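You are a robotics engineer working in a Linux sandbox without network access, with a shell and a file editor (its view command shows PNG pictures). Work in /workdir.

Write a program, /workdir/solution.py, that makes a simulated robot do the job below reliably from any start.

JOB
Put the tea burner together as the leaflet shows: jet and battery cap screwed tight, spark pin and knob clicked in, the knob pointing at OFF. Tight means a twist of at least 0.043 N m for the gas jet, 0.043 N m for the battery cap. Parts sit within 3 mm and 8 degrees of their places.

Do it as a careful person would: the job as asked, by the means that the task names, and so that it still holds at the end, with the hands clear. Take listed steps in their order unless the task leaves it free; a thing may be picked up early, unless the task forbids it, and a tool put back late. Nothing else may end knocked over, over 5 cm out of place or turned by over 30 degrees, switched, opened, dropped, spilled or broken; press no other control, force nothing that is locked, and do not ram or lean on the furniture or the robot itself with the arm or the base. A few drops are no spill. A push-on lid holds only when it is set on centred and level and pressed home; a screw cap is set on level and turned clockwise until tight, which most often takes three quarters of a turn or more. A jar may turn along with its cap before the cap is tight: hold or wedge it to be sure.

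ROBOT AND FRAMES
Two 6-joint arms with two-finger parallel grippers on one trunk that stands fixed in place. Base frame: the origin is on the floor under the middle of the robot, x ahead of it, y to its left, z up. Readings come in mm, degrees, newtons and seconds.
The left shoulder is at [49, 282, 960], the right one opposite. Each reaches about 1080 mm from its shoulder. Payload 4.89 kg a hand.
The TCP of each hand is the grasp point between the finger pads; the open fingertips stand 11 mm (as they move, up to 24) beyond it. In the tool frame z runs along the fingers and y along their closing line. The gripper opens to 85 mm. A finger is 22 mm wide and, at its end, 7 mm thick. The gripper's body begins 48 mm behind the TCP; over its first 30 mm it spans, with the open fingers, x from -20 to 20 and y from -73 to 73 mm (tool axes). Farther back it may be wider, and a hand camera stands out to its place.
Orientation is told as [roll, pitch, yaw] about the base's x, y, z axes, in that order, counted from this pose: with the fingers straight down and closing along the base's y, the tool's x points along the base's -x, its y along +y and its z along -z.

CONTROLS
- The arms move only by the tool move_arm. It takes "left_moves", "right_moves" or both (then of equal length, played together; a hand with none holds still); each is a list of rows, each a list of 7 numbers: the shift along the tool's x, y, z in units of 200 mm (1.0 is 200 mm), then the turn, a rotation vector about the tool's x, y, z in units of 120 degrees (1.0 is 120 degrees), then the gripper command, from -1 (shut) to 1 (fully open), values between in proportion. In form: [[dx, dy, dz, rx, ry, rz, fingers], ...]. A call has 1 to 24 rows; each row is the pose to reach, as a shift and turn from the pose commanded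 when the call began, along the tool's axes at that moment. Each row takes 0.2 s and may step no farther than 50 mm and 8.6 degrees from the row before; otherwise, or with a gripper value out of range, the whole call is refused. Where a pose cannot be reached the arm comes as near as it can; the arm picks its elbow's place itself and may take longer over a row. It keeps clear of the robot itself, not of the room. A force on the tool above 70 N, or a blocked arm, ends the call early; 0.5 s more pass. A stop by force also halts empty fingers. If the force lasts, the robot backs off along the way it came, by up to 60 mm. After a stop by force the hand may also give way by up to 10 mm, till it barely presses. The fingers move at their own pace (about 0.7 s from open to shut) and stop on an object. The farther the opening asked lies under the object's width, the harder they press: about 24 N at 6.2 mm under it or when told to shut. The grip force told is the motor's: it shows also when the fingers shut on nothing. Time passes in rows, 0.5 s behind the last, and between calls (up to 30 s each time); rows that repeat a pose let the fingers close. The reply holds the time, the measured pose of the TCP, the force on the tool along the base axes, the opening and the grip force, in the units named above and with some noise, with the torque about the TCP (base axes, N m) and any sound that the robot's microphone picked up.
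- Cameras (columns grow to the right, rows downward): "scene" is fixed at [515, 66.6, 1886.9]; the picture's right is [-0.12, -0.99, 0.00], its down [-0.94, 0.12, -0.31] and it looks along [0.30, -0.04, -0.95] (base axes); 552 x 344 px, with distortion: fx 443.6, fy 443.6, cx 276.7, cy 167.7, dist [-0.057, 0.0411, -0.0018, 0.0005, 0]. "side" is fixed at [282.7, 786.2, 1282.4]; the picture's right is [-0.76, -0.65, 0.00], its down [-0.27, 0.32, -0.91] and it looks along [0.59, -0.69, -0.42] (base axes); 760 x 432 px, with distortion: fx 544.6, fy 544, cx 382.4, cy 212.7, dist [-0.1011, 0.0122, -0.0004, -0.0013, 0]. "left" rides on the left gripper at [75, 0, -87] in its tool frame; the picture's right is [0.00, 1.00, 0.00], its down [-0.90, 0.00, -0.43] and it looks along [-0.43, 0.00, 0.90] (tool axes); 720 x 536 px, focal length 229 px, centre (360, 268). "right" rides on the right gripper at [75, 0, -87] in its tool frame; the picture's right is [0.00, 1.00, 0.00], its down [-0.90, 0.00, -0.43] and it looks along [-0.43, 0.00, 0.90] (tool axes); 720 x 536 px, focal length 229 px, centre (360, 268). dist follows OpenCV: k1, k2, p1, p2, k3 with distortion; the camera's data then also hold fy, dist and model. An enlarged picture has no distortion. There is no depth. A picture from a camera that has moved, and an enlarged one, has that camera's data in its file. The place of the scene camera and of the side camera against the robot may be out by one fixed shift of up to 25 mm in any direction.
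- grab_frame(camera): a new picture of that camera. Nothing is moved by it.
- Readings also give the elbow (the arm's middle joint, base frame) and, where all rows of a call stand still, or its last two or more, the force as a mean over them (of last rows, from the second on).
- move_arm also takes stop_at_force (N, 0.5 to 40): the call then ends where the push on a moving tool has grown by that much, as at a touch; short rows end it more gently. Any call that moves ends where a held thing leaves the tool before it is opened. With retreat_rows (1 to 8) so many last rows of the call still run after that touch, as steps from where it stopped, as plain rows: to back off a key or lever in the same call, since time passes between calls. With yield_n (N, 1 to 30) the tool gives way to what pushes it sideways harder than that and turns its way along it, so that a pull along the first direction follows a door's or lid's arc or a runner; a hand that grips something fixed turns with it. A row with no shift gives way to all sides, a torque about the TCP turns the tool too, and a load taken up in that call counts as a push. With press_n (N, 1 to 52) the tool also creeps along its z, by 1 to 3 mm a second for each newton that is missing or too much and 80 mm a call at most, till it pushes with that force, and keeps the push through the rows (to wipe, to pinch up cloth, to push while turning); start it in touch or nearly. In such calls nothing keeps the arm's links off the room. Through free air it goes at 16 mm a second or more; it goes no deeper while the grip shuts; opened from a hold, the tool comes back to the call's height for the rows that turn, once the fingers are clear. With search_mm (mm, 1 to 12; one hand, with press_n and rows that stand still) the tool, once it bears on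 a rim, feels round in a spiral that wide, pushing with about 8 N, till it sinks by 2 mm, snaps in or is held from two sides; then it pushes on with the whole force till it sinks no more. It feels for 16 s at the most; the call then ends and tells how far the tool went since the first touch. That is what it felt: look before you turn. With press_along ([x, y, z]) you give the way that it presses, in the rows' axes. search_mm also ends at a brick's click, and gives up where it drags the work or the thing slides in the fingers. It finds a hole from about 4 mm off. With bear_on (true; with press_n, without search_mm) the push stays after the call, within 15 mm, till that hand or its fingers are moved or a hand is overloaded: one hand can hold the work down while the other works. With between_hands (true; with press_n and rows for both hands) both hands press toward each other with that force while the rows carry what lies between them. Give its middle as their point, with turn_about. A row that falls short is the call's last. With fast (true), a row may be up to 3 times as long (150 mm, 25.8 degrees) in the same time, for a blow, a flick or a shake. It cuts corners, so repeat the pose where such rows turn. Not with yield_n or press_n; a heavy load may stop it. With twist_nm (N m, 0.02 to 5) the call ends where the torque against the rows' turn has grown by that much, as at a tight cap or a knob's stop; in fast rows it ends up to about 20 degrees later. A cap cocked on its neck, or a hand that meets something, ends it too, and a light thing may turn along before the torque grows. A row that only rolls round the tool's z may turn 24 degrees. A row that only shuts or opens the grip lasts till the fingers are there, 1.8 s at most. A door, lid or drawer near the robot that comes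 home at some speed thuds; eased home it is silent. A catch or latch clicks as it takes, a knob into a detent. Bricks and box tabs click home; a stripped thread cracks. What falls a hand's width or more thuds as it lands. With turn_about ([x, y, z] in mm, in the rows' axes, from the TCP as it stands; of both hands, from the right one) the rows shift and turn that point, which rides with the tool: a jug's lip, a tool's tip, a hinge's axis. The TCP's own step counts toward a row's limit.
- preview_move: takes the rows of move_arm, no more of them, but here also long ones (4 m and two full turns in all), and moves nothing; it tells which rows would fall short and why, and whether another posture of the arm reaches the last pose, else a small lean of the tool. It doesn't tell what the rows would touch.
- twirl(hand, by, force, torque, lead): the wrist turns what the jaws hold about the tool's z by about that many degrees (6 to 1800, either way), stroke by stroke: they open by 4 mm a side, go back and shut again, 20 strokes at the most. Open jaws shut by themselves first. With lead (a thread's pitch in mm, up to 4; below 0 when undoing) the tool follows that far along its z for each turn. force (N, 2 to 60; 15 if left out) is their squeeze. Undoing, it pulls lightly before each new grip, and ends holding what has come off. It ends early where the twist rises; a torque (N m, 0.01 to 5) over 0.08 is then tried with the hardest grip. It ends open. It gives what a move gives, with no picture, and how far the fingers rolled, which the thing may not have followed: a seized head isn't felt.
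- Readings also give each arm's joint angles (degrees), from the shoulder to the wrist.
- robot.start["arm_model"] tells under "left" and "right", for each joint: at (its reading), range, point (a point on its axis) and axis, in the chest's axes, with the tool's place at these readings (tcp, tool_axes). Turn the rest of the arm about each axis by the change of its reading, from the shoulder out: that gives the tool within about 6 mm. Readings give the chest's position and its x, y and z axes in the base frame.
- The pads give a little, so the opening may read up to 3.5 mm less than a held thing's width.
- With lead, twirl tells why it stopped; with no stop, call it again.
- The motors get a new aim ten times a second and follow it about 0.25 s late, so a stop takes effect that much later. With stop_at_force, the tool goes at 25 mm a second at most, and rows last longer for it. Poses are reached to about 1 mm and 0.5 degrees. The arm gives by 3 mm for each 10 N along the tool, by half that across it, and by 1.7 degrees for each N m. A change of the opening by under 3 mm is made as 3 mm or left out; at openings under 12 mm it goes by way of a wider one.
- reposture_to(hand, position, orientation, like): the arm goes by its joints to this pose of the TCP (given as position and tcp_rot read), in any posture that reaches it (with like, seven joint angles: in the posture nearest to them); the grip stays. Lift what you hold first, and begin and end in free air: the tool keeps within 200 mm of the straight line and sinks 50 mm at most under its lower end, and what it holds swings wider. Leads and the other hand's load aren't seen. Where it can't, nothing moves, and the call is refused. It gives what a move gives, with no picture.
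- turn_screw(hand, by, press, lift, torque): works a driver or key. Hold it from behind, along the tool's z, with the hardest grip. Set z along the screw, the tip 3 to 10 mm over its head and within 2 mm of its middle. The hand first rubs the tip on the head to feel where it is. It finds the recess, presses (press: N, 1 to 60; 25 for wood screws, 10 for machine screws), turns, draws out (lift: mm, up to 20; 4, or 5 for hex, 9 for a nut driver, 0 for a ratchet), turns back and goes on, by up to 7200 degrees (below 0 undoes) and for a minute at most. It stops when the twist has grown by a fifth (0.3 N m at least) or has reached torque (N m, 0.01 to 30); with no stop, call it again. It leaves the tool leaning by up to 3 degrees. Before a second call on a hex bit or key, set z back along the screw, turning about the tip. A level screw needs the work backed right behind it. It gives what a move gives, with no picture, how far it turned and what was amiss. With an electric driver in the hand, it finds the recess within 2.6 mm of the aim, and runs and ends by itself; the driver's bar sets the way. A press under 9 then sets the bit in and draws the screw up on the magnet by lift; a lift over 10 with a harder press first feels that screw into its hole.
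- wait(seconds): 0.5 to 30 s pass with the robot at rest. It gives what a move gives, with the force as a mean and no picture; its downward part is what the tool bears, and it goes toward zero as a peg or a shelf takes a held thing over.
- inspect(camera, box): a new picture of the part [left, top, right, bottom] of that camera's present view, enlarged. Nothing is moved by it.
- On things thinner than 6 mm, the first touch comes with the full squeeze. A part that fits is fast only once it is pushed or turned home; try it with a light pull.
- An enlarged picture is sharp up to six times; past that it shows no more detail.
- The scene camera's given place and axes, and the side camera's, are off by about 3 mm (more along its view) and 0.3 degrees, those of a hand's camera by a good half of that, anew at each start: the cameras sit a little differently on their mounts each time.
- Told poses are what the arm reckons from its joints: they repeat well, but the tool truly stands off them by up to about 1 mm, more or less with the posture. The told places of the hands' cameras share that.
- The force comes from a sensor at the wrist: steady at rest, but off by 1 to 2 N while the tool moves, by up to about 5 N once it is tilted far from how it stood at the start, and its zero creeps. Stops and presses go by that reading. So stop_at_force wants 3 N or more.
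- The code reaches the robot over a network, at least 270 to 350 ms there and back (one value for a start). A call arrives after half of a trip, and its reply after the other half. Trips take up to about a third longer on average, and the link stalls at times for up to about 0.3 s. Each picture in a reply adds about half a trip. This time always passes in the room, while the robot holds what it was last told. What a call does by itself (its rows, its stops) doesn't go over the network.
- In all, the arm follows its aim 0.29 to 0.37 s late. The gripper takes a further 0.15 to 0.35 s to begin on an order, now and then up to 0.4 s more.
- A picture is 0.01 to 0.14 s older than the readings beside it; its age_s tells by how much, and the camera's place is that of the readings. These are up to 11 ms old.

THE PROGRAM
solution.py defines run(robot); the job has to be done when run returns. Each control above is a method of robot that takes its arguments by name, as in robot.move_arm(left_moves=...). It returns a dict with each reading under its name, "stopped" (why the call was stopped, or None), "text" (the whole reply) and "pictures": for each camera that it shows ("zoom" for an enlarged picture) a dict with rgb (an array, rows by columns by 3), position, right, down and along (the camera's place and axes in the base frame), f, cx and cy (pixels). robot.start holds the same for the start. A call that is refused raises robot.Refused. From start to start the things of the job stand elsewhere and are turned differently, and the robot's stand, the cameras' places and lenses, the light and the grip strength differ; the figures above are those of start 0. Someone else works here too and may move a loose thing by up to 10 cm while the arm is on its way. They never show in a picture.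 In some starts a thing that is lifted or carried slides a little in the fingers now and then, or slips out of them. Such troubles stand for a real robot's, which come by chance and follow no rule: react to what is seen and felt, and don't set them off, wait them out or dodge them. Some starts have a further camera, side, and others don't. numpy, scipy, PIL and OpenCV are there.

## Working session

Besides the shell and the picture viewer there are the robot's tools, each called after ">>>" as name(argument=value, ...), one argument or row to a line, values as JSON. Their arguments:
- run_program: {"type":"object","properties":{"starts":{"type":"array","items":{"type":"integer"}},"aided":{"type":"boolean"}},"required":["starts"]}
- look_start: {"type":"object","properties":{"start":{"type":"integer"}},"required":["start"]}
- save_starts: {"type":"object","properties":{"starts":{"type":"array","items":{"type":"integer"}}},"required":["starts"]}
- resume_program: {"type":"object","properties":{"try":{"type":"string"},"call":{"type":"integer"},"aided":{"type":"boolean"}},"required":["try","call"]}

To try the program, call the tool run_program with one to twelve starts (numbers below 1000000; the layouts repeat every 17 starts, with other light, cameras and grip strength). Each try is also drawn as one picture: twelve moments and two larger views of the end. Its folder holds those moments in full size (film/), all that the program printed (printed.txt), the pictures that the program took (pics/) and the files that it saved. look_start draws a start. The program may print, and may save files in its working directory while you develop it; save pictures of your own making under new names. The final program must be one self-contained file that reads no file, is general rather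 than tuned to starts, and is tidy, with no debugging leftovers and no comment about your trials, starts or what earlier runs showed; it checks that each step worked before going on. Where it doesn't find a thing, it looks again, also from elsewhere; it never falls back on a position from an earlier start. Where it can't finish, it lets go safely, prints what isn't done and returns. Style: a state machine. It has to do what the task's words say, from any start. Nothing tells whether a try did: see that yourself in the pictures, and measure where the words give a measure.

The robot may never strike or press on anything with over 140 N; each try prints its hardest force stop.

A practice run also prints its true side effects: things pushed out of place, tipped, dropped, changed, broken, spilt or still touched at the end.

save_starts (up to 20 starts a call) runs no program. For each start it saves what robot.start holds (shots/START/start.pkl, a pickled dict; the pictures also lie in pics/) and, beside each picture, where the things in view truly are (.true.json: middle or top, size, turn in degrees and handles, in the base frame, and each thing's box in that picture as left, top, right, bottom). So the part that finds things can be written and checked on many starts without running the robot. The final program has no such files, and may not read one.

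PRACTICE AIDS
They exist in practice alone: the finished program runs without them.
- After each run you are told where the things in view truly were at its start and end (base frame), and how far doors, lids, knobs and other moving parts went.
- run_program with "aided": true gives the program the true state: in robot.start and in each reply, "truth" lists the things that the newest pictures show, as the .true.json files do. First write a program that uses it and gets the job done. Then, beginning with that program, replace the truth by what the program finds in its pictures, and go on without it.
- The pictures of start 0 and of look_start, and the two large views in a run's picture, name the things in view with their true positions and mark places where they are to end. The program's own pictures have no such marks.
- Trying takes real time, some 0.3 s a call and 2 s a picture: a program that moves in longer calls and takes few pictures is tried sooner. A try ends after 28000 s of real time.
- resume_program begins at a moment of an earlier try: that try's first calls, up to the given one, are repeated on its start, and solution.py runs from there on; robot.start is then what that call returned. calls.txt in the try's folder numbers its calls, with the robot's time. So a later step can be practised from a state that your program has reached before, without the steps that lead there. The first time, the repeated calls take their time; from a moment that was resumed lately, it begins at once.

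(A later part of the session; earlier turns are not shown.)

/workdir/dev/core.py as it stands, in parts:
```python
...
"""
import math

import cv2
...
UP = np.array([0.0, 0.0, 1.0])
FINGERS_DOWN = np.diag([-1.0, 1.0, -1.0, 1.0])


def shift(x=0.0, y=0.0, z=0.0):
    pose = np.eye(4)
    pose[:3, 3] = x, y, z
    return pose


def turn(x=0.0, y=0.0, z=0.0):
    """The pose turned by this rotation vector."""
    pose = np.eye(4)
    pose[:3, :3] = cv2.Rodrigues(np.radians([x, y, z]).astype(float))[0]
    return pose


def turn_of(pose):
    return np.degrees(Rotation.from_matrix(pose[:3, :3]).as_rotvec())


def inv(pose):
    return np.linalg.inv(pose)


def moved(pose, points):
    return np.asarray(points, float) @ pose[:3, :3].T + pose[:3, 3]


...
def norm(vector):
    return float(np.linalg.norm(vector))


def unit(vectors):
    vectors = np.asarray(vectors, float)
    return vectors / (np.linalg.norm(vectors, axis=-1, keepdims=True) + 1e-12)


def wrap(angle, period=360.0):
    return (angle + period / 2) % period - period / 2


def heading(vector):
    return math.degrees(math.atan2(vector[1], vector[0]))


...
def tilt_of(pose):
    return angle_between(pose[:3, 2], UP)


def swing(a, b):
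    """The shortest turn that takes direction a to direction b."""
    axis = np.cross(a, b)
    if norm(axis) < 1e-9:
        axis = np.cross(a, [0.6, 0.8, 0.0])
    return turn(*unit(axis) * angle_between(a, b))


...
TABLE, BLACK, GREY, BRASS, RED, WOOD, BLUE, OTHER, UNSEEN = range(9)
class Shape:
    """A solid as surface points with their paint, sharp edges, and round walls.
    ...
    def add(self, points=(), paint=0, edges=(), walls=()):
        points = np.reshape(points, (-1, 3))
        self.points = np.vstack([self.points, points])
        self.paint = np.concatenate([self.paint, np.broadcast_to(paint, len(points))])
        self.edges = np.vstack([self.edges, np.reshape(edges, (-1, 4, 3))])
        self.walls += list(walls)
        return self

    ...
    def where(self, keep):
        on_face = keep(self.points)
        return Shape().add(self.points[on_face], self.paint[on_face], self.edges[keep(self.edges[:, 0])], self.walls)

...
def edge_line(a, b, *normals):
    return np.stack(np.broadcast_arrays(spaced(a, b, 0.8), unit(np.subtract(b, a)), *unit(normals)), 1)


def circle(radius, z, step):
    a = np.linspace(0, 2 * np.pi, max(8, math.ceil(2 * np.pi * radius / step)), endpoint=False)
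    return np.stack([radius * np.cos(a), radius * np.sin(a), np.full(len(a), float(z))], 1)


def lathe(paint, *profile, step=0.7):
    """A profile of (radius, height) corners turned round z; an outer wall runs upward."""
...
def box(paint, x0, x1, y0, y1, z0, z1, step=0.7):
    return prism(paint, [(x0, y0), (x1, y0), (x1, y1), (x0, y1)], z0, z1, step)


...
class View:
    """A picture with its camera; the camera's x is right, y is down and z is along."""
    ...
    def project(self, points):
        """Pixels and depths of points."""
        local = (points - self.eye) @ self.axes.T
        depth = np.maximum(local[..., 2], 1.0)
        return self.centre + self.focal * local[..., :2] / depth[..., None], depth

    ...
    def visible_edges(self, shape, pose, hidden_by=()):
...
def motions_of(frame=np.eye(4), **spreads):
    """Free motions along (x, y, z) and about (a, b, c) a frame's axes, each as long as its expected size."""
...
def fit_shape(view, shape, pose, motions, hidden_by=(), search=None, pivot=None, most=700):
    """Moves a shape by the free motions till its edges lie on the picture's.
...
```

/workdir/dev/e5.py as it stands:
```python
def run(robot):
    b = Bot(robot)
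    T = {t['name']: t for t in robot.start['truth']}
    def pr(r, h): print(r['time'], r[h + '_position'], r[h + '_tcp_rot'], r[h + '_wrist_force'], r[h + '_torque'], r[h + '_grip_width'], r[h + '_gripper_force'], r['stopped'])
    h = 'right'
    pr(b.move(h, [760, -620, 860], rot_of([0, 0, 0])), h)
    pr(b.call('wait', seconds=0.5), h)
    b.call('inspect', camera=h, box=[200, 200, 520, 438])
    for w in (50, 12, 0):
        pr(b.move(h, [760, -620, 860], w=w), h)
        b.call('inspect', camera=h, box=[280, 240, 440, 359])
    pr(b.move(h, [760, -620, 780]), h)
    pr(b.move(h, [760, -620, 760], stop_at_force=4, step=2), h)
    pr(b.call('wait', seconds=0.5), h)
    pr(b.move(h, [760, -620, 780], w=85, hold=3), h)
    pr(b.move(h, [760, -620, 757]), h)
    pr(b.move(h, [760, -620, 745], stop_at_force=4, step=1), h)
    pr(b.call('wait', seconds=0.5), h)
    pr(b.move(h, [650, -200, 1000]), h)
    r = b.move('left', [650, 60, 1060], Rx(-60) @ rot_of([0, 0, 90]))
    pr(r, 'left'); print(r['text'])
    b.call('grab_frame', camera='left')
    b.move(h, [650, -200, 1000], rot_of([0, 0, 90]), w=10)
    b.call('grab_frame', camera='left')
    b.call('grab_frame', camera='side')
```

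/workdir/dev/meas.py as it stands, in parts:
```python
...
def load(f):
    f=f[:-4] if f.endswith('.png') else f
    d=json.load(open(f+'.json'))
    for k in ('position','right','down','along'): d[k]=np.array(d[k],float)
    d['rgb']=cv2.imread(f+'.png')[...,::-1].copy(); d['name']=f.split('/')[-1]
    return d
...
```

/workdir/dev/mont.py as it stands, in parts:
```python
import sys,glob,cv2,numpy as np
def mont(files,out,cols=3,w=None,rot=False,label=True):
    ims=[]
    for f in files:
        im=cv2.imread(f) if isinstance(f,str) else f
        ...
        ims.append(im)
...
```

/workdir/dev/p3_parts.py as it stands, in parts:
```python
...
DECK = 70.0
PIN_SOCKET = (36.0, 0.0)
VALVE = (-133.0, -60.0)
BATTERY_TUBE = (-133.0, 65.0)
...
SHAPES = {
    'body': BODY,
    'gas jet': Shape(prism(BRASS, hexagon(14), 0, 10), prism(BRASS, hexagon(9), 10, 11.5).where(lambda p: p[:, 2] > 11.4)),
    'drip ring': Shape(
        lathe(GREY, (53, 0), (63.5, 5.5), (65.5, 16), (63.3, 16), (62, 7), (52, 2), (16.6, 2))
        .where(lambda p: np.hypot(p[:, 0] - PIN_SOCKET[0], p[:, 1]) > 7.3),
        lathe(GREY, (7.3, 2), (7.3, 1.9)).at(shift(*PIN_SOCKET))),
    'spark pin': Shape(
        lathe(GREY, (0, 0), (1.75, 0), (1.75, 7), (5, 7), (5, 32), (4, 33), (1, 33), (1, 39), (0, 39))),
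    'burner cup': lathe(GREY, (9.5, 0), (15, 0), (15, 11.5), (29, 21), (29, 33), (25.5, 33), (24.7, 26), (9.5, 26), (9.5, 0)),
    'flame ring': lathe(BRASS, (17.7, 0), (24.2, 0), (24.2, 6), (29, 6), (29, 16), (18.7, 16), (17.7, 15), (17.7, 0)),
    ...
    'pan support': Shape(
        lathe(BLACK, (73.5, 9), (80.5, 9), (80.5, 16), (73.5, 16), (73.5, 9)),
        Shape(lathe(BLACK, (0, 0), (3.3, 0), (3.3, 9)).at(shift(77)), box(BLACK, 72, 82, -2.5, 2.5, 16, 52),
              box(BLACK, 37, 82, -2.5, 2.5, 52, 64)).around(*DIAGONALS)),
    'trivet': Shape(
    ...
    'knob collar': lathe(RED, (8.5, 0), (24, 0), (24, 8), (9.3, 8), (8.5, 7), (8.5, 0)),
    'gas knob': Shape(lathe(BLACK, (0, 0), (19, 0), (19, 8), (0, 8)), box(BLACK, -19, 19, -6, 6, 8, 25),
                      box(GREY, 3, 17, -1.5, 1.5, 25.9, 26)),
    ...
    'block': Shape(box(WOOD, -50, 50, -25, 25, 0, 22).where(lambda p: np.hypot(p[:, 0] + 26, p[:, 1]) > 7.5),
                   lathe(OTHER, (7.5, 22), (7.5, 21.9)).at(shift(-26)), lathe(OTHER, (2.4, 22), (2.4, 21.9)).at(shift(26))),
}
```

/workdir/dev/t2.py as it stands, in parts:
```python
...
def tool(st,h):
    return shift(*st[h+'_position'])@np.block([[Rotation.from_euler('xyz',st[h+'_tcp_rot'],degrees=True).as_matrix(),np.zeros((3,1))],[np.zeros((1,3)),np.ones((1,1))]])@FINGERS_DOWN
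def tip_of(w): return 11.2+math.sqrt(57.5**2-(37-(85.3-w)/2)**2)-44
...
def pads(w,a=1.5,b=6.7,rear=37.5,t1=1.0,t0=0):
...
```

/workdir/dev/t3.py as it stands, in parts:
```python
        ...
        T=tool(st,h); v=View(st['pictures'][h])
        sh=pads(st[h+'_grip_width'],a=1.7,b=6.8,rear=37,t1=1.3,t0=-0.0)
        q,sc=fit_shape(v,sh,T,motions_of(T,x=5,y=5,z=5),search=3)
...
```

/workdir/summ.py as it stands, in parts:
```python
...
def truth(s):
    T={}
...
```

View /tmp/a.png

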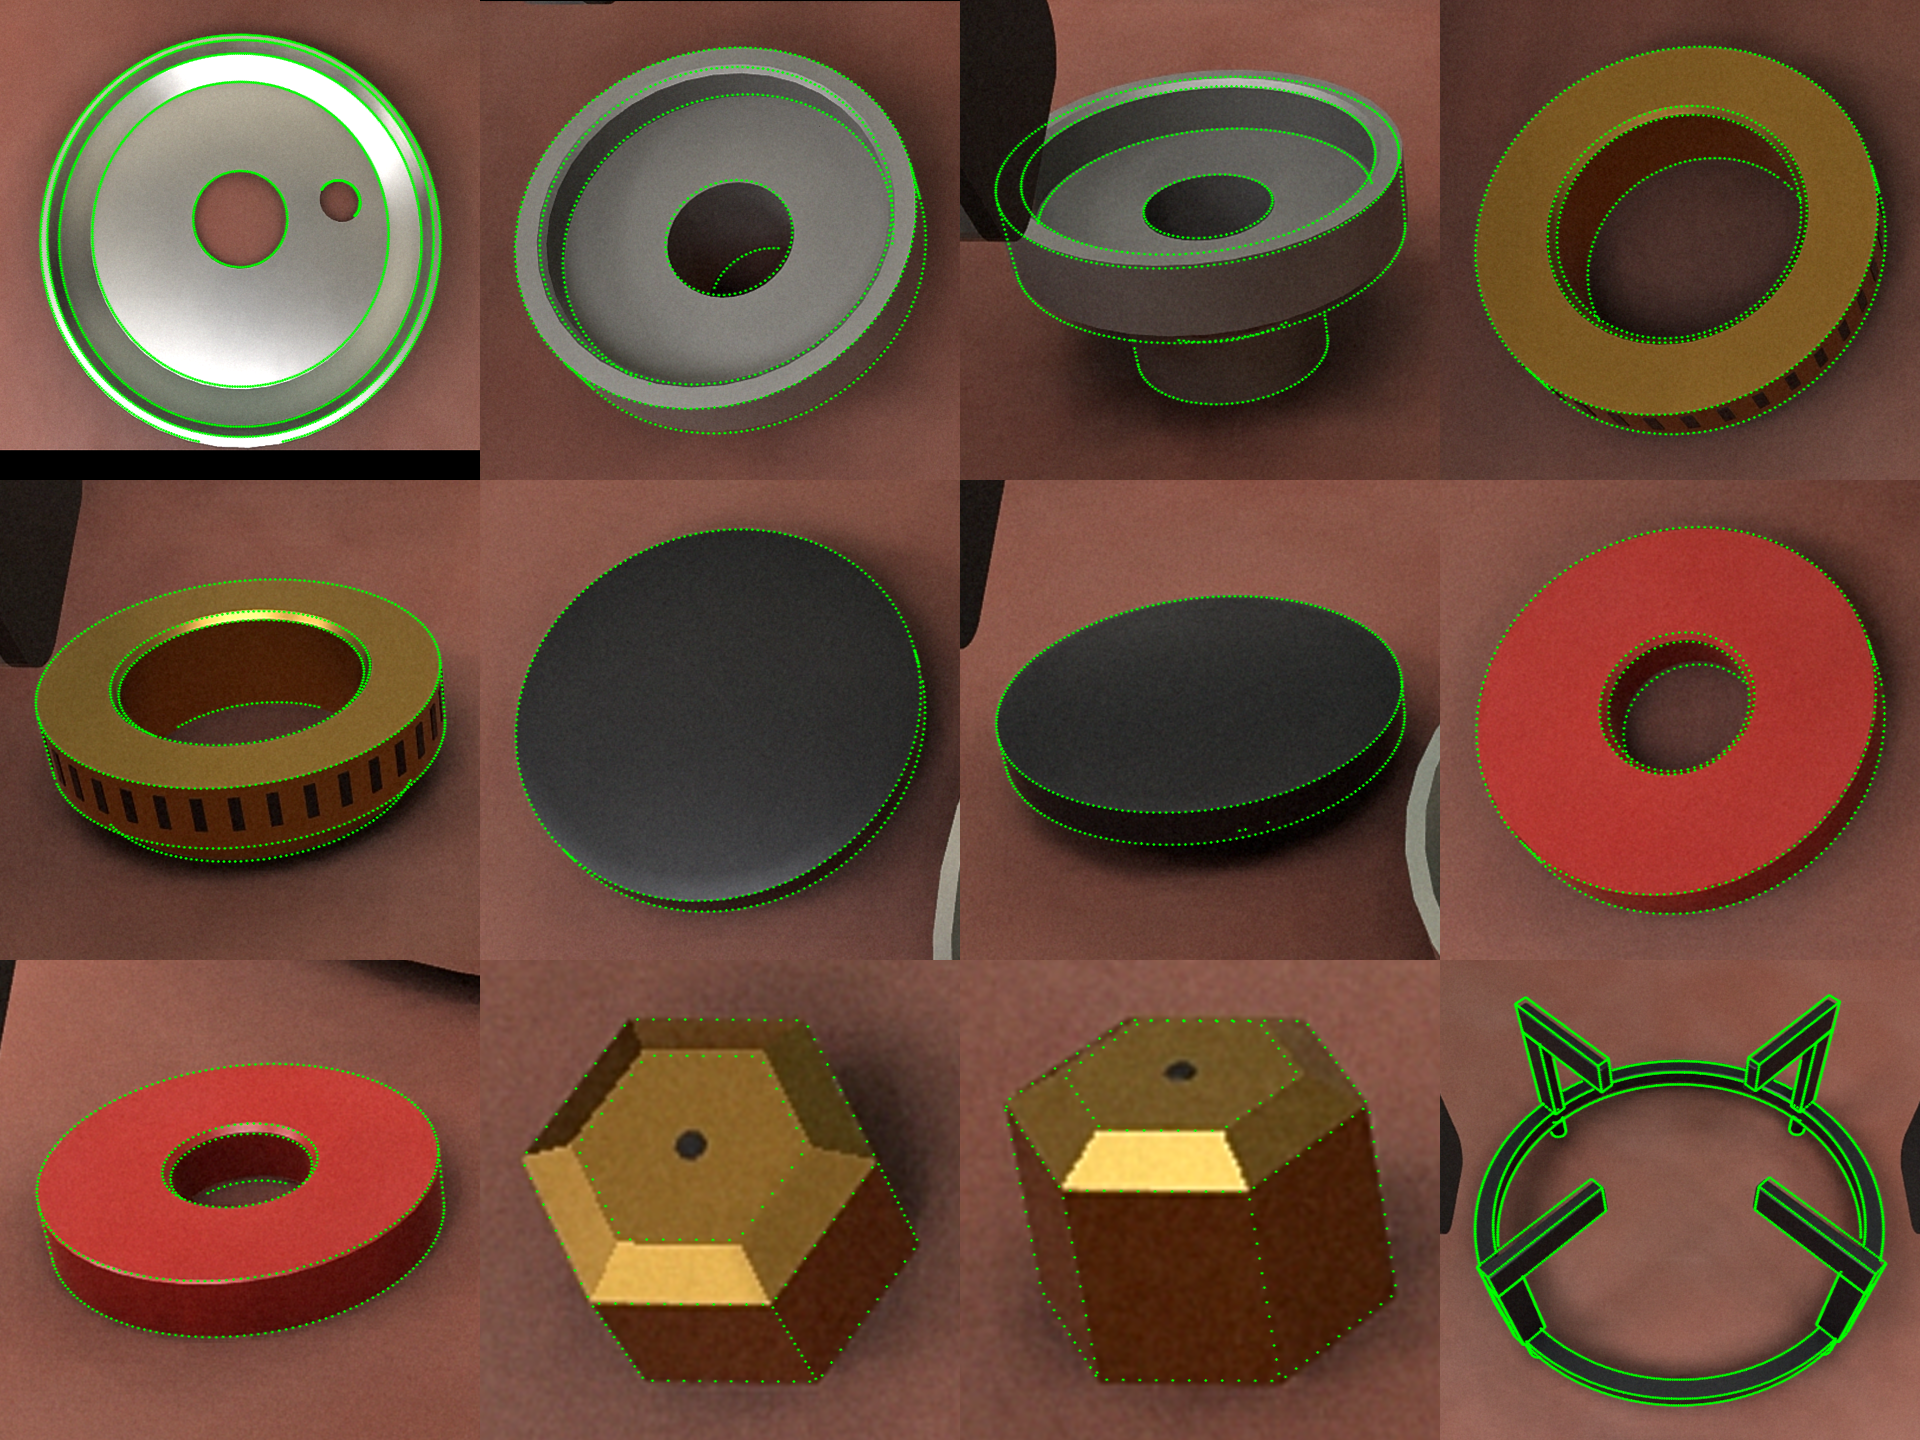

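View /tmp/b.png

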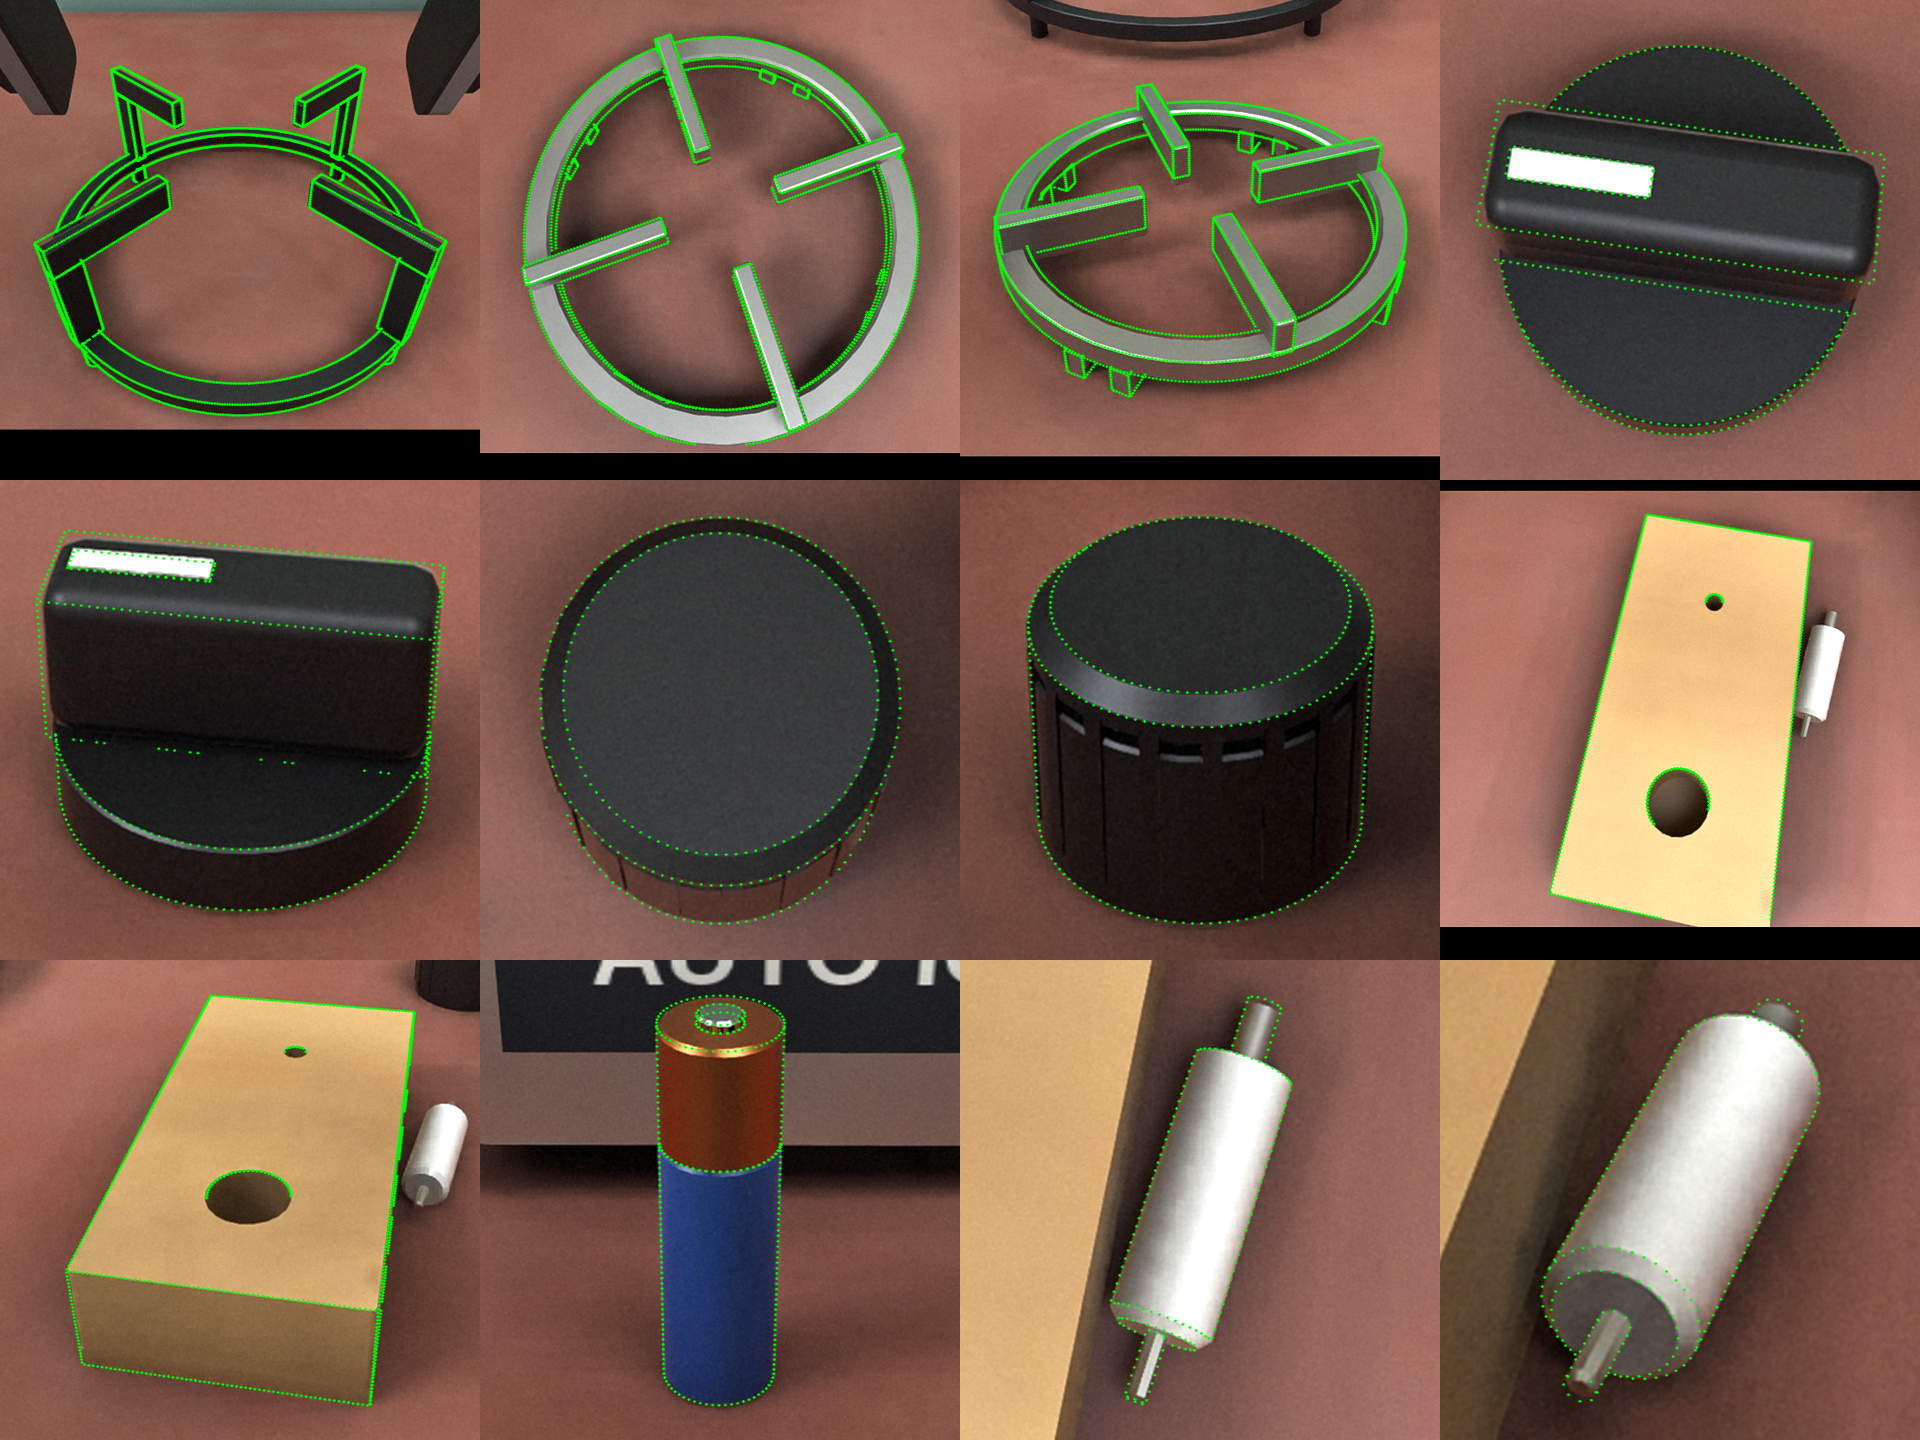

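```bash
cd /workdir/dev; cat > p5_arm.py <<'EOF'
# ---------------------------------------------------------------- the gripper and the arm

WIDE_OPEN = 85.0
SHUT = 0.0
PAD = 11.0


def tip_reach(opening):
    """How far the fingertips stand beyond the TCP."""
    return math.sqrt(57.5 ** 2 - (opening / 2 - 5.65) ** 2) - 32.8


def lattice(x0, x1, y0, y1, z0, z1, step):
    """Points on the faces of a box."""
    spans = [np.linspace(a, b, math.ceil(abs(b - a) / step) + 1) for a, b in ((x0, x1), (y0, y1), (z0, z1))]
    points = np.stack(np.meshgrid(*spans), -1).reshape(-1, 3)
    return points[np.any((points == [x0, y0, z0]) | (points == [x1, y1, z1]), axis=1)]


@functools.lru_cache(64)
def gripper_points(opening, step):
    """The gripper in the tool frame; the farther from the tips, the coarser."""
    inner, tip = opening / 2, tip_reach(opening)
    finger = np.vstack([
        lattice(-PAD, PAD, inner, inner + 7, tip - 37, tip, step),
        lattice(-7.5, 7.5, inner + 7, inner + 13.5, tip - 25, tip - 7, step * 1.5),
        lattice(-7.5, 7.5, inner + 7, inner + 16, tip - 40, tip - 25, step * 1.5),
        lattice(-19, 19, inner, inner + 19, tip - 55, tip - 36, step * 2),
        lattice(-19, 19, inner / 2, inner + 30, tip - 70, tip - 48, step * 2)])
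    return np.vstack([finger, finger * [1, -1, 1], lattice(-20, 20, -70, 70, -95, -48, step * 3)])


HOUSING = np.vstack([
    *[circle(40, z, 20) for z in range(-95, -300, -30)],
    lattice(-55, -37, -18, 18, -120, -80, 18), lattice(58, 98, -17, 17, -120, -81, 12)])


def pad_edges(opening):
    """The edges of the finger pads that the hand's own camera sees."""
    inner, tip = opening / 2, tip_reach(opening) - 0.5
    lines = [((PAD, inner + y, tip - 35), (PAD, inner + y, tip - 5)) for y in (1.7, 6.8)] + [
        ((PAD, inner + 1.7, tip - 37), (PAD, inner + 6.8, tip - 37)),
        ((10, inner, tip - 1.3), (10, inner + 6.8, tip - 1.3)),
        ((-7, inner, tip), (7, inner, tip)),
        ((-PAD, inner, tip - 35), (-PAD, inner, tip - 5))]
    edges = np.vstack([edge_line(*np.multiply(line, [1, side, 1]), -UP, -UP) for line in lines for side in (-1, 1)])
    return Shape().add(edges[:, 0], GREY, edges)


def rows_between(a, b, length=45.0, angle=8.0):
    """How many rows it takes from pose a to pose b."""
    return max(norm(b[:3, 3] - a[:3, 3]) / length, norm(turn_of(inv(a) @ b)) / angle)


def between(a, b, share):
    pose = a @ turn(*turn_of(inv(a) @ b) * share)
    pose[:3, 3] = a[:3, 3] + share * (b[:3, 3] - a[:3, 3])
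    return pose


def paced(path, length=45.0, angle=8.0):
    """Evenly spaced rows along a path of poses, without its first."""
    marks = np.cumsum([0.0] + [rows_between(a, b, length, angle) + 1e-9 for a, b in zip(path, path[1:])])
    at = np.interp(np.linspace(0, marks[-1], math.ceil(marks[-1]) + 1)[1:], marks, range(len(path)))
    first = np.minimum(at.astype(int), len(path) - 2)
    return [between(path[k], path[k + 1], t - k) for k, t in zip(first, at)]


def raised(pose, height):
    return shift(z=height) @ pose


class Readings:
    """The robot, with the newest of each of its readings."""

    def __init__(self, robot):
        self.robot = robot
        self.latest = dict(robot.start)

    def call(self, control, **arguments):
        reply = getattr(self.robot, control)(**arguments)
        self.latest.update(reply)
        debug.called(control, arguments, reply) #DBG
        return reply


class Hand:
    """One arm with its gripper and its camera."""

    ARM, WRIST, TOOL, SIDESTEP = 817.0, 100.0, 242.0, 134.0

    def __init__(self, readings, name):
        self.readings, self.name = readings, name
        self.base = np.add(readings.latest['chest position'], readings.latest['arm_model'][name]['point'][0])
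        self.side = math.copysign(1.0, self.base[1])
        self.asked = WIDE_OPEN
        picture = readings.latest['pictures'][name]
        camera = shift(*picture['position'])
        camera[:3, :3] = np.transpose([picture['right'], picture['down'], picture['along']])
        self.mount = inv(self.pose) @ camera
        self.lens = View(picture, camera)
        self.calibrate(self.lens)

    def calibrate(self, view):
        """Finds where the camera truly sits from how it sees the finger pads."""
        seen, score = fit_shape(view, pad_edges(self.opening), self.pose, motions_of(self.pose, x=5, y=5, z=6), search=3)
        if score > 0.45:
            self.mount = inv(seen) @ self.pose @ self.mount
        debug.say('calibrated', self.name, self.mount[:3, 3], score) #DBG

    def reading(self, key):
        return self.readings.latest[f'{self.name}_{key}']

    @property
    def pose(self):
        roll, pitch, yaw = self.reading('tcp_rot')
        return shift(*self.reading('position')) @ turn(z=yaw) @ turn(y=pitch) @ turn(x=roll) @ FINGERS_DOWN

    @property
    def opening(self):
        return float(self.reading('grip_width'))

    @property
    def force(self):
        return np.array(self.reading('wrist_force'), float)

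    def bearing(self, points):
        """The heading of the arm's plane, in radians, with the wrist at these points."""
        x, y = np.moveaxis(points[..., :2] - self.base[:2], -1, 0)
        return np.arctan2(y, x) + self.side * np.arcsin(self.SIDESTEP / np.maximum(np.hypot(x, y), 200))

    def posture(self, poses):
        """For tool poses: the reach to spare, the last joint's angle, and the places of the wrist's joints."""
        x, z = poses[..., :3, 0], poses[..., :3, 2]
        third = poses[..., :3, 3] - self.TOOL * z
        bearing = self.bearing(third)
        across = np.stack([-np.sin(bearing), np.cos(bearing), 0 * bearing], -1)
        link = unit(np.cross(z, across))
        second = third - self.WRIST * link
        first = second + self.side * self.SIDESTEP * across
        roll = np.degrees(np.arctan2((np.cross(x, link) * z).sum(-1), -(link * x).sum(-1)))
        return self.ARM - np.linalg.norm(first - self.base, axis=-1), roll, np.stack([first, second, third], -2)

    def within_reach(self, pose, spare=6.0):
        """The pose, drawn toward the shoulder as far as need be."""
        short = max(spare - self.posture(pose)[0], 0.0)
        return shift(*unit((self.base - pose[:3, 3]) * [1, 1, 0]) * short * 1.1) @ pose

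    def blend(self, start, goal):
        """Poses from start to goal that turn the way the last joint allows."""
        leans, yaws = [], []
        for pose in (start, goal):
            lean = swing(-UP, pose[:3, 2])
            _, roll, wrist = self.posture(pose)
            nearest = math.degrees(self.bearing(wrist[2])) - roll
            leans.append(turn_of(lean))
            yaws.append(nearest + wrap(heading(-(inv(lean) @ pose)[:3, 0]) - nearest))
        count = 2 + math.ceil(max(rows_between(start, goal, 15, 5), abs(yaws[1] - yaws[0]) / 8))
        return [shift(*place) @ turn(*lean) @ turn(z=yaw) @ FINGERS_DOWN for place, lean, yaw in zip(
            np.linspace(start[:3, 3], goal[:3, 3], count), np.linspace(*leans, count), np.linspace(*yaws, count))]

    def play(self, poses, opening=None, **options):
        """Runs the tool through the poses, a row for each. Returns whether it was stopped on the way."""
        self.asked = self.asked if opening is None else opening
        fingers = float(np.clip(2 * self.asked / WIDE_OPEN - 1, -1, 1))
        while len(poses):
            steps = [inv(self.pose) @ pose for pose in poses[:24]]
            count = next((k for k, step in enumerate(steps) if norm(turn_of(step)) > 165), len(steps))
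            rows = [[*map(float, step[:3, 3] / 200), *map(float, turn_of(step) / 120), fingers] for step in steps[:count]]
            if self.readings.call('move_arm', **{f'{self.name}_moves': rows}, **options)['stopped']:
                return True
            poses = poses[count:]
            poses = paced([self.pose, poses[0]], 70, 12) + poses[1:] if len(poses) and options.get('fast') else (
                paced([self.pose, poses[0]], 49, 8.5) + poses[1:] if len(poses) else poses)
        return False

    def go(self, *goals, opening=None, **options):
        return self.play(paced([self.pose, *goals]), opening, **options)

    def set_fingers(self, opening):
        self.play([self.pose], opening)

    def route(self, goal, relief, load=NO_POINTS, fast=False):
        """Rows that rise, cross over everything in the way, and come straight down on the goal."""
        start = self.pose
        bulk = np.vstack([gripper_points(round(self.opening), 4), gripper_points(round(self.asked), 4), HOUSING, load])
        path = self.blend(start, goal)
        for _ in range(2):
            path = [path[0], *map(self.within_reach, path[1:-1]), path[-1]]
            lifts = np.maximum(relief.overlap(np.array(path), bulk, ROOMY) + 14, 0)
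            heights = np.array([pose[2, 3] for pose in path])
            path = [raised(pose, lift) for pose, lift in zip(path, arch(heights + lifts) - heights)]
        pace = (70, 15) if fast else (45, 8)
        rise, descent = ([*paced(ends, *pace)] if rows_between(*ends) > 0.02 else []
                         for ends in ([start, path[0]], [path[-1], goal]))
        across = paced(path, *pace)
        return rise + rise[-1:] + across + across[-1:] + descent + descent[-1:]

    def travel(self, goal, relief, load=NO_POINTS, opening=None):
        fast = len(load) == 0
        self.asked = self.asked if opening is None else opening
        return self.play(self.route(goal, relief, load, fast), **({'fast': True} if fast else {}))

    def look(self, points=None, margin=8.0):
        """A picture from this hand, enlarged round the points."""
        camera = self.pose @ self.mount
        frame = np.array([self.lens.width, self.lens.height], float)
        middle, size = frame / 2, frame
        if points is not None:
            local = moved(inv(camera), points)
            depth = np.maximum(local[:, 2:], 20)
            low, high = (np.clip(extreme(frame / 2 + self.lens.focal * (local[:, :2] + sign * margin) / depth, 0), 0, frame)
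                         for extreme, sign in ((np.min, -1), (np.max, 1)))
            size = frame * max(((high - low) / frame).max(), 1 / 6)
            middle = np.clip((low + high) / 2, size / 2, frame - size / 2)
        corners = [int(round(edge)) for edge in (*middle - size / 2, *middle + size / 2)]
        view = View(self.readings.call('inspect', camera=self.name, box=corners)['pictures']['zoom'], camera)
        view.blockers = moved(self.pose, gripper_points(round(self.opening), 1.2))
        debug.looked(self, view) #DBG
        return view


def arch(heights):
    """The lowest curve over the heights that never sags."""
    heights = np.array(heights, float)
    for a in range(len(heights)):
        for b in range(a + 2, len(heights)):
            heights[a:b + 1] = np.maximum(heights[a:b + 1], np.linspace(heights[a], heights[b], b - a + 1))
    return heights


EOF
python - <<'EOF'
s=open('p1_geometry.py').read()
s=s.replace("import math\n","import functools\nimport math\nfrom dataclasses import dataclass\n")
s=s.replace("FINGERS_DOWN = np.diag([-1.0, 1.0, -1.0, 1.0])\n","FINGERS_DOWN = np.diag([-1.0, 1.0, -1.0, 1.0])\nNO_POINTS = np.zeros((0, 3))\n")
open('p1_geometry.py','w').write(s)
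s=open('p3_parts.py').read()
s=s.replace("lathe(GREY, (7.3, 2), (7.3, 1.9)).at(shift(*PIN_SOCKET))","lathe(GREY, (7.4, 2), (7.3, 2), (7.3, 1.9)).at(shift(*PIN_SOCKET))")
s=s.replace("lathe(OTHER, (7.5, 22), (7.5, 21.9)).at(shift(-26)), lathe(OTHER, (2.4, 22), (2.4, 21.9)).at(shift(26))","lathe(WOOD, (7.6, 22), (7.5, 22)).at(shift(-26)), lathe(WOOD, (2.5, 22), (2.4, 22)).at(shift(26))")
s=s.replace("(7.4, 2), (7.3, 2), (7.3, 1.9)","(7.4, 2), (7.3, 2)")
s=s.replace("(29, 33), (25.5, 33), (24.7, 26), (9.5, 26), (9.5, 0))","(29, 33), (25.7, 33), (24.7, 32), (24.7, 25), (9.5, 25), (9.5, 0))")
s=s.replace("(73.5, 9), (80.5, 9), (80.5, 16), (73.5, 16), (73.5, 9)","(74.5, 9), (81.5, 9), (81.5, 16), (74.5, 16), (74.5, 9)").replace("(3.3, 9)).at(shift(77)), box(BLACK, 72, 82,","(3.3, 9)).at(shift(78)), box(BLACK, 73, 83,").replace("box(BLACK, 37, 82,","box(BLACK, 37.5, 83,")
s=s.replace("box(BLACK, -19, 19, -6, 6, 8, 25)","box(BLACK, -18.5, 18.5, -5.6, 5.6, 8, 25)")
open('p3_parts.py','w').write(s)
EOF
cat > p6_plan.py <<'EOF'
# ---------------------------------------------------------------- planning

TIGHT, SNUG, EASY, ROOMY, WRIST_ROOM = 1.5, 4.5, 10.5, 19.5, 60.0
ROUND = tuple(range(0, 360, 15))
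QUARTERS = (0, 90, 180, 270)
LEANS = (0, 6, -6, 12, -12, 18, -18, 25, -25, 33, -33)


class Relief:
    """The height of whatever stands on the table, cell by cell."""

    CELL, CORNER, SIZE = 1.5, np.array([350.0, -900.0]), np.array([700, 1200])

    def __init__(self, table, clouds):
        self.table = table
        self.heights = np.full(self.SIZE, table, np.float32)
        self.grown = {}
        for cloud in clouds:
            np.maximum.at(self.heights, self.cells(cloud), cloud[:, 2].astype(np.float32))

    def cells(self, points):
        at = np.clip(((points[..., :2] - self.CORNER) / self.CELL).astype(int), 0, self.SIZE - 1)
        return at[..., 0], at[..., 1]

    def under(self, points, margin):
        """The greatest height within the margin round each point."""
        if margin not in self.grown:
            width = 2 * round(margin / self.CELL) + 1
            form = cv2.MORPH_ELLIPSE if margin < ROOMY else cv2.MORPH_RECT
            self.grown[margin] = cv2.dilate(self.heights, cv2.getStructuringElement(form, (width, width)))
        return self.grown[margin][self.cells(points)]

    def overlap(self, poses, points, margin):
        """For each pose, how far it must rise for the points that ride with it to be clear."""
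        world = points @ np.swapaxes(poses[..., :3, :3], -1, -2) + poses[..., None, :3, 3]
        return (self.under(world, margin) - world[..., 2]).max(-1)


@dataclass
class Grip:
    """A way to hold a part: the tool's pose in the part's frame, and the openings on it and round it."""
    tool: np.ndarray
    width: float
    opening: float
    cost: float


def pinches(point, width, floor, yaws=(0,), leans=LEANS, roll=0.0, cost=0.0, rest=np.eye(4)):
    """Grips whose pads meet the part round a point, and reach down to the floor's height.

    They are laid out for the part resting as `rest` has it, at yaw 0 closing along y.
    """
    grips = []
    for lean in leans:
        sine, cosine = abs(math.sin(math.radians(lean))), math.cos(math.radians(lean))
        depth = point[2] - floor
        behind = depth * sine / cosine
        ahead = min(depth * cosine / max(sine, 1e-6), 2 * PAD / cosine - behind)
        corner = shift(x=(behind - ahead) / 2, z=-depth)
        pad = corner @ turn(y=abs(lean)) @ shift(x=PAD, z=tip_reach(width)) @ FINGERS_DOWN
        pad = turn(z=180) @ pad @ turn(z=180) if lean < 0 else pad
        for yaw in yaws:
            tool = inv(rest) @ shift(*point) @ turn(z=yaw) @ turn(x=roll) @ pad
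            grips += [Grip(tool, width, min(width + gap, WIDE_OPEN), cost + extra) for gap, extra in ((16, 0), (8, 1.5))]
    return grips


def about_axis(grips, angles):
    return [Grip(turn(z=a) @ g.tool, g.width, g.opening, g.cost) for a in angles for g in grips]


def lying(radius, length):
    """The pose of a rod lying along x with its middle over the origin."""
    return shift(z=radius) @ turn(y=90) @ shift(z=-length / 2)


@dataclass
class Part:
    """A part, its place on the body, the turns that leave it alike, and how it is held and fastened."""
    name: str
    seat: np.ndarray
    entry: float
    symmetry: tuple
    grips: list
    fastening: str = 'rests'
    seat_turns: tuple = None

    @property
    def shape(self):
        return SHAPES[self.name]


def on_deck(x, y, z):
    return shift(x, y, DECK + z)


BOTH_WAYS = (0, 180)
PIN_LYING = lying(5, 39)
PARTS = [
    Part('gas jet', on_deck(0, 0, 13), 6, tuple(range(0, 360, 60)), pinches((0, 0, 6), 14, 1.8, yaws=(90,)), 'screws', ROUND),
    Part('drip ring', on_deck(0, 0, 0), 9, (0,),
         about_axis(pinches((0, 63.6, 12), 3, 7.5, roll=-9) + pinches((0, 63.6, 12), 3, 7.5, yaws=(180,), roll=9), ROUND)),
    Part('spark pin', on_deck(*PIN_SOCKET, 1.3), 7.5, ROUND,
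         pinches((0, 0, 26), 10, 14, leans=(0, 12, -12, 25, -25))
         + pinches((3, 0, 5), 10, 1, BOTH_WAYS, (0, 20, -20, 36, -36, 45, -45, 54, -54), rest=PIN_LYING), 'clicks'),
    Part('burner cup', on_deck(0, 0, 3), 11, ROUND, pinches((0, 0, 27), 58, 20)),
    Part('flame ring', on_deck(0, 0, 30), 7, ROUND, pinches((0, 0, 11.5), 58, 7.2)),
    Part('burner cap', on_deck(0, 0, 40), 7, ROUND, pinches((0, 0, 9), 54, 6.8)),
    Part('pan support', on_deck(0, 0, 0.5), 5, QUARTERS,
         about_axis(pinches((0, 60, 58), 45.5, 46, BOTH_WAYS), (45,))
         + about_axis(pinches((72, 0, 54), 5, 40, BOTH_WAYS, cost=3), (45,))),
    Part('trivet', on_deck(0, 0, 57.5), 8, QUARTERS, pinches((29, 0, 16), 4.6, 10, BOTH_WAYS)),
    Part('knob collar', on_deck(*VALVE, 0), 9, ROUND, pinches((0, 0, 5), 48, 1.5)),
    Part('gas knob', on_deck(*VALVE, 8.5), 12, (0,), pinches((0, 0, 19), 11.5, 13, BOTH_WAYS), 'clicks'),
    Part('battery', on_deck(*BATTERY_TUBE, -24), 36, ROUND, pinches((0, 0, 44), 14.2, 39)),
    Part('battery cap', on_deck(*BATTERY_TUBE, 4), 10, ROUND, pinches((0, 0, 16), 30, 10), 'screws'),
]


def strain(hand, poses, grip, relief):
    """How awkward each tool pose is for the hand, and infinite where it can't be had."""
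    spare, roll, wrist = hand.posture(poses)
    tilt = np.degrees(np.arccos(np.clip(-poses[:, 2, 2], -1, 1)))
    cost = np.where((spare > 8) & (np.abs(roll) < 163) & (tilt < 58), (roll / 130) ** 2 + (tilt / 20) ** 2, np.inf)
    cost[(relief.under(wrist, WRIST_ROOM) + WRIST_ROOM > wrist[..., 2]).any(1)] = np.inf
    left = np.flatnonzero(np.isfinite(cost))
    if len(left):
        poses = poses[left]
        fingers = np.vstack([gripper_points(round(grip.opening), 4), gripper_points(round(grip.width), 4)])
        lifted = poses.copy()
        lifted[:, 2, 3] += np.maximum(relief.overlap(poses, np.vstack([fingers, HOUSING]), ROOMY) + 14, 45)
        spare = hand.posture(lifted)[0]
        hits = (relief.overlap(poses, fingers, TIGHT) > -0.3) | (relief.overlap(poses, HOUSING, EASY) > -5)
        cost[left] += (np.where(hits | (spare < 3), np.inf, np.maximum(25 - spare, 0) / 12)
                       + 2.5 * (relief.overlap(poses, fingers, SNUG) > 0) + 0.8 * (relief.overlap(poses, fingers, EASY) > 0)
                       + 1.5 * (relief.overlap(poses, HOUSING, ROOMY) > -15))
    return cost


def best_turn(hand, grip, poses, relief):
    """Of the part's equivalent poses, the one that suits the grip best, after its cost."""
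    costs = strain(hand, poses @ grip.tool, grip, relief)
    return costs.min(), poses[costs.argmin()]


def turns_of(pose, angles):
    return np.array([pose @ turn(z=a) for a in angles])


@dataclass
class Move:
    """One carry of a part by one hand: to its seat, or to a place where it can be gripped anew."""
    hand: Hand
    grip: Grip
    source: np.ndarray
    target: np.ndarray
    final: bool


def plan_move(hands, part, pose, seat, relief, rests):
    """The first carry of the easiest way to the seat; `rests` yields poses to put the part down in."""
    sources, seats = turns_of(pose, part.symmetry), turns_of(seat, part.seat_turns or part.symmetry)
    picks, places, best, move = [], [], np.inf, None
    for hand in hands:
        for grip in part.grips:
            (taking, source), (placing, target) = (best_turn(hand, grip, poses, relief) for poses in (sources, seats))
            picks.append((taking + grip.cost, hand, grip, source))
            places.append((placing + grip.cost, hand, grip))
            if taking + placing + grip.cost < best:
                best, move = taking + placing + grip.cost, Move(hand, grip, source, target, True)
    picks, places = ([o for o in sorted(options, key=lambda o: o[0])[:12] if np.isfinite(o[0])] for options in (picks, places))
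    if not picks or not places or best <= picks[0][0] + places[0][0] + 5:
        return move, best
    for rest, cost in rests():
        poses = turns_of(rest, part.symmetry)
        second = min(placing + best_turn(hand, grip, poses, relief)[0] for placing, hand, grip in places)
        for taking, hand, grip, source in picks if cost + second + picks[0][0] + 5 < best else ():
            dropping, target = best_turn(hand, grip, poses, relief)
            if taking + dropping + second + cost + 5 < best:
                best, move = taking + dropping + second + cost + 5, Move(hand, grip, source, target, False)
    return move, best


EOF
cat > dbg.py <<'EOF'
import pickle, time
class Debug:
    def __init__(s): s.n=0; s.t=0; s.k=0; s.views=[]; s.truth={}
    def fmt(s,a):
        if isinstance(a,np.ndarray) and a.shape==(4,4): return '[%.1f %.1f %.1f | yaw %.1f tilt %.1f]'%(*a[:3,3],heading(a[:3,0]),tilt_of(a))
        if isinstance(a,np.ndarray): return str(np.round(a,2).tolist())
        if isinstance(a,(float,np.floating)): return '%.2f'%a
        return str(a)
    def say(s,*a): print('%3d %5.1f'%(s.n,s.t),*map(s.fmt,a))
    def called(s,control,args,reply):
        s.n+=1; s.t=reply.get('time',s.t)
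        for t in reply.get('truth') or []: s.truth[t['name']]=t
        if control in('inspect','grab_frame'): return
        h='left' if 'left_moves' in args or args.get('hand')=='left' else 'right'
        opts={k:(np.round(v,2).tolist() if isinstance(v,list) else v) for k,v in args.items() if 'moves' not in k and k!='hand'}
        extra=[l for l in reply['text'].split('\n') if l and not l.startswith(('left','right','chest','time','truth'))]
        s.say('   ',control[:5],h[0],len(args.get(h+'_moves',[])),opts or '',reply[h+'_position'],reply[h+'_tcp_rot'],'F',reply[h+'_wrist_force'],'T',reply[h+'_torque'],'w',reply[h+'_grip_width'],reply[h+'_gripper_force'],' | '.join(extra)[:420])
    def looked(s,hand,view):
        view.tag=s.n
        c=np.eye(4); c[:3,:3]=view.axes.T; c[:3,3]=view.eye
        s.views.append(dict(n=s.n,hand=hand.name,camera=c,tool=hand.pose,opening=hand.opening,fits=[]))
    def fitted(s,view,label,items,out=420):
        for r in s.views:
            if r['n']==getattr(view,'tag',None): r['fits'].append((label,[(n,p) for n,_,p in items]))
        pickle.dump(s.views,open('views.pkl','wb'))
        im=np.clip(view.rgb[::-1,::-1,::-1]*1.3,0,255).astype(np.uint8).copy()
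        for _,sh,p in items:
            e=view.visible_edges(sh,p,[moved(q,x.points) for _,x,q in items if x is not sh])[:,0]
            for u in [view.width-1,view.height-1]-view.project(e)[0]:
                cv2.circle(im,(int(u[0]*16),int(u[1]*16)),12,(0,255,0),-1,cv2.LINE_AA,4)
        cv2.putText(im,'%d %s'%(s.n,label),(5,28),0,0.9,(0,255,255),2)
        s.k+=1; cv2.imwrite('fit_%03d_%02d.jpg'%(s.n,s.k%100),im)
debug=Debug()

EOF
cat > build.sh <<'EOF'
cd /workdir/dev; cat p1*.py dbg.py p[2-9]*.py > core.py
EOF
cat > t8.py <<'EOF'
from dv import *
import pickle,sys
sys.path.insert(0,'/workdir'); from summ import truth
class R: pass
NAMES={'tea burner body':'body','tea pan trivet':'trivet','parts block':'block'}
def poses_of(T):
    P={}
    for n,t in T.items():
        n=NAMES.get(n,n); c=t['centre']
        if n not in SHAPES: continue
        p=shift(c[0],c[1],t['foot_top_z'][0])@turn(z=t['yaw']+(90 if n in('body','drip ring','gas knob','block') else 0))
        if n=='body': p=p@shift(21.7)
        if n=='spark pin' and t['tilt']>45: p=shift(c[0],c[1],740)@turn(z=t['yaw'])@PIN_LYING
        P[n]=p
    return P
if __name__=='__main__':
  for s in map(int,sys.argv[1:]):
    r=R(); r.start=pickle.load(open(f'/workdir/shots/{s}/start.pkl','rb')); rd=Readings(r)
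    hands=[Hand(rd,h) for h in('left','right')]
    T={}
    for k in (s,s+17,s+34):
        if os.path.exists(f'/workdir/shots/{k}'): T.update(truth(k))
    P=poses_of(T)
    for part in PARTS:
        if part.name not in P: print(part.name,'unseen'); continue
        t=time.time()
        rel=Relief(740,[moved(p,SHAPES[n].points) for n,p in P.items() if n!=part.name])
        m,c=plan_move(hands,part,P[part.name],P['body']@part.seat,rel,lambda:[])
        d=lambda p:'tilt %2d spare %3d roll %4d'%(180-tilt_of(p),*m.hand.posture(p)[:2])
        print(s,'%-12s'%part.name,'%.1f'%c,(m.hand.name,m.grip.width,m.grip.opening,d(m.source@m.grip.tool),d(m.target@m.grip.tool)) if m else None,'%.1fs'%(time.time()-t))
        P[part.name]=P['body']@part.seat
EOF
python t8.py 0 1
```

```text
  0   0.0 calibrated left [75.08, 0.75, -86.94] 0.80
  0   0.0 calibrated right [75.21, 0.46, -87.76] 0.82
0 gas jet      inf None 0.2s
0 drip ring    0.7 ('right', 3, 19, 'tilt  9 spare 135 roll   -7', 'tilt  9 spare  37 roll  -66') 1.1s
0 spark pin    inf None 0.2s
0 burner cup   1.9 ('right', 58, 74, 'tilt 18 spare  67 roll  -10', 'tilt 18 spare  28 roll   -9') 0.2s
0 flame ring   inf None 0.3s
0 burner cap   inf None 0.2s
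0 pan support  4.0 ('left', 5, 21, 'tilt 12 spare  34 roll   56', 'tilt 12 spare 106 roll   33') 0.2s
0 trivet       0.4 ('left', 4.6, 20.6, 'tilt  6 spare 181 roll  -13', 'tilt  6 spare  33 roll  -16') 0.1s
0 knob collar  0.0 ('right', 48, 64, 'tilt  0 spare 268 roll    0', 'tilt  0 spare  92 roll    5') 0.4s
0 gas knob     0.4 ('left', 11.5, 27.5, 'tilt  0 spare  68 roll  -84', 'tilt  0 spare  78 roll  -21') 0.1s
0 battery      0.0 ('left', 14.2, 30.2, 'tilt  0 spare 216 roll   -2', 'tilt  0 spare 136 roll    1') 0.5s
0 battery cap  1.5 ('left', 30, 46, 'tilt  6 spare 114 roll   91', 'tilt  6 spare 166 roll    1') 0.4s
  0   0.0 calibrated left [75.7, 0.02, -89.25] 0.87
  0   0.0 calibrated right [74.59, 0.46, -86.98] 0.87
1 gas jet      4.1 ('right', 14, 30, 'tilt  0 spare 317 roll  -26', 'tilt  0 spare  73 roll   -3') 0.2s
1 drip ring    1.1 ('right', 3, 19, 'tilt  9 spare  58 roll  -93', 'tilt  9 spare  32 roll   18') 1.0s
1 spark pin    inf None 0.2s
1 burner cup   0.0 ('right', 58, 74, 'tilt  0 spare  63 roll    3', 'tilt  0 spare  73 roll   -3') 0.3s
1 flame ring   0.2 ('right', 58, 74, 'tilt  0 spare 186 roll   55', 'tilt  0 spare  70 roll   -3') 0.3s
1 burner cap   0.0 ('right', 54, 70, 'tilt  0 spare 227 roll    0', 'tilt  0 spare  68 roll   -3') 0.3s
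1 pan support  3.9 ('left', 5, 21, 'tilt 12 spare 120 roll  -47', 'tilt 12 spare  50 roll   22') 0.2s
1 trivet       1.7 ('right', 4.6, 20.6, 'tilt 12 spare  22 roll  -38', 'tilt 12 spare  91 roll  -84') 0.1s
1 knob collar  0.0 ('right', 48, 64, 'tilt  0 spare 291 roll    0', 'tilt  0 spare 222 roll   -5') 0.4s
1 gas knob     inf None 0.1s
1 battery      0.0 ('right', 14.2, 30.2, 'tilt  0 spare 147 roll   -3', 'tilt  0 spare 166 roll    3') 0.5s
1 battery cap  1.0 ('left', 30, 46, 'tilt  6 spare  89 roll   33', 'tilt  6 spare 102 roll    5') 0.5s
```

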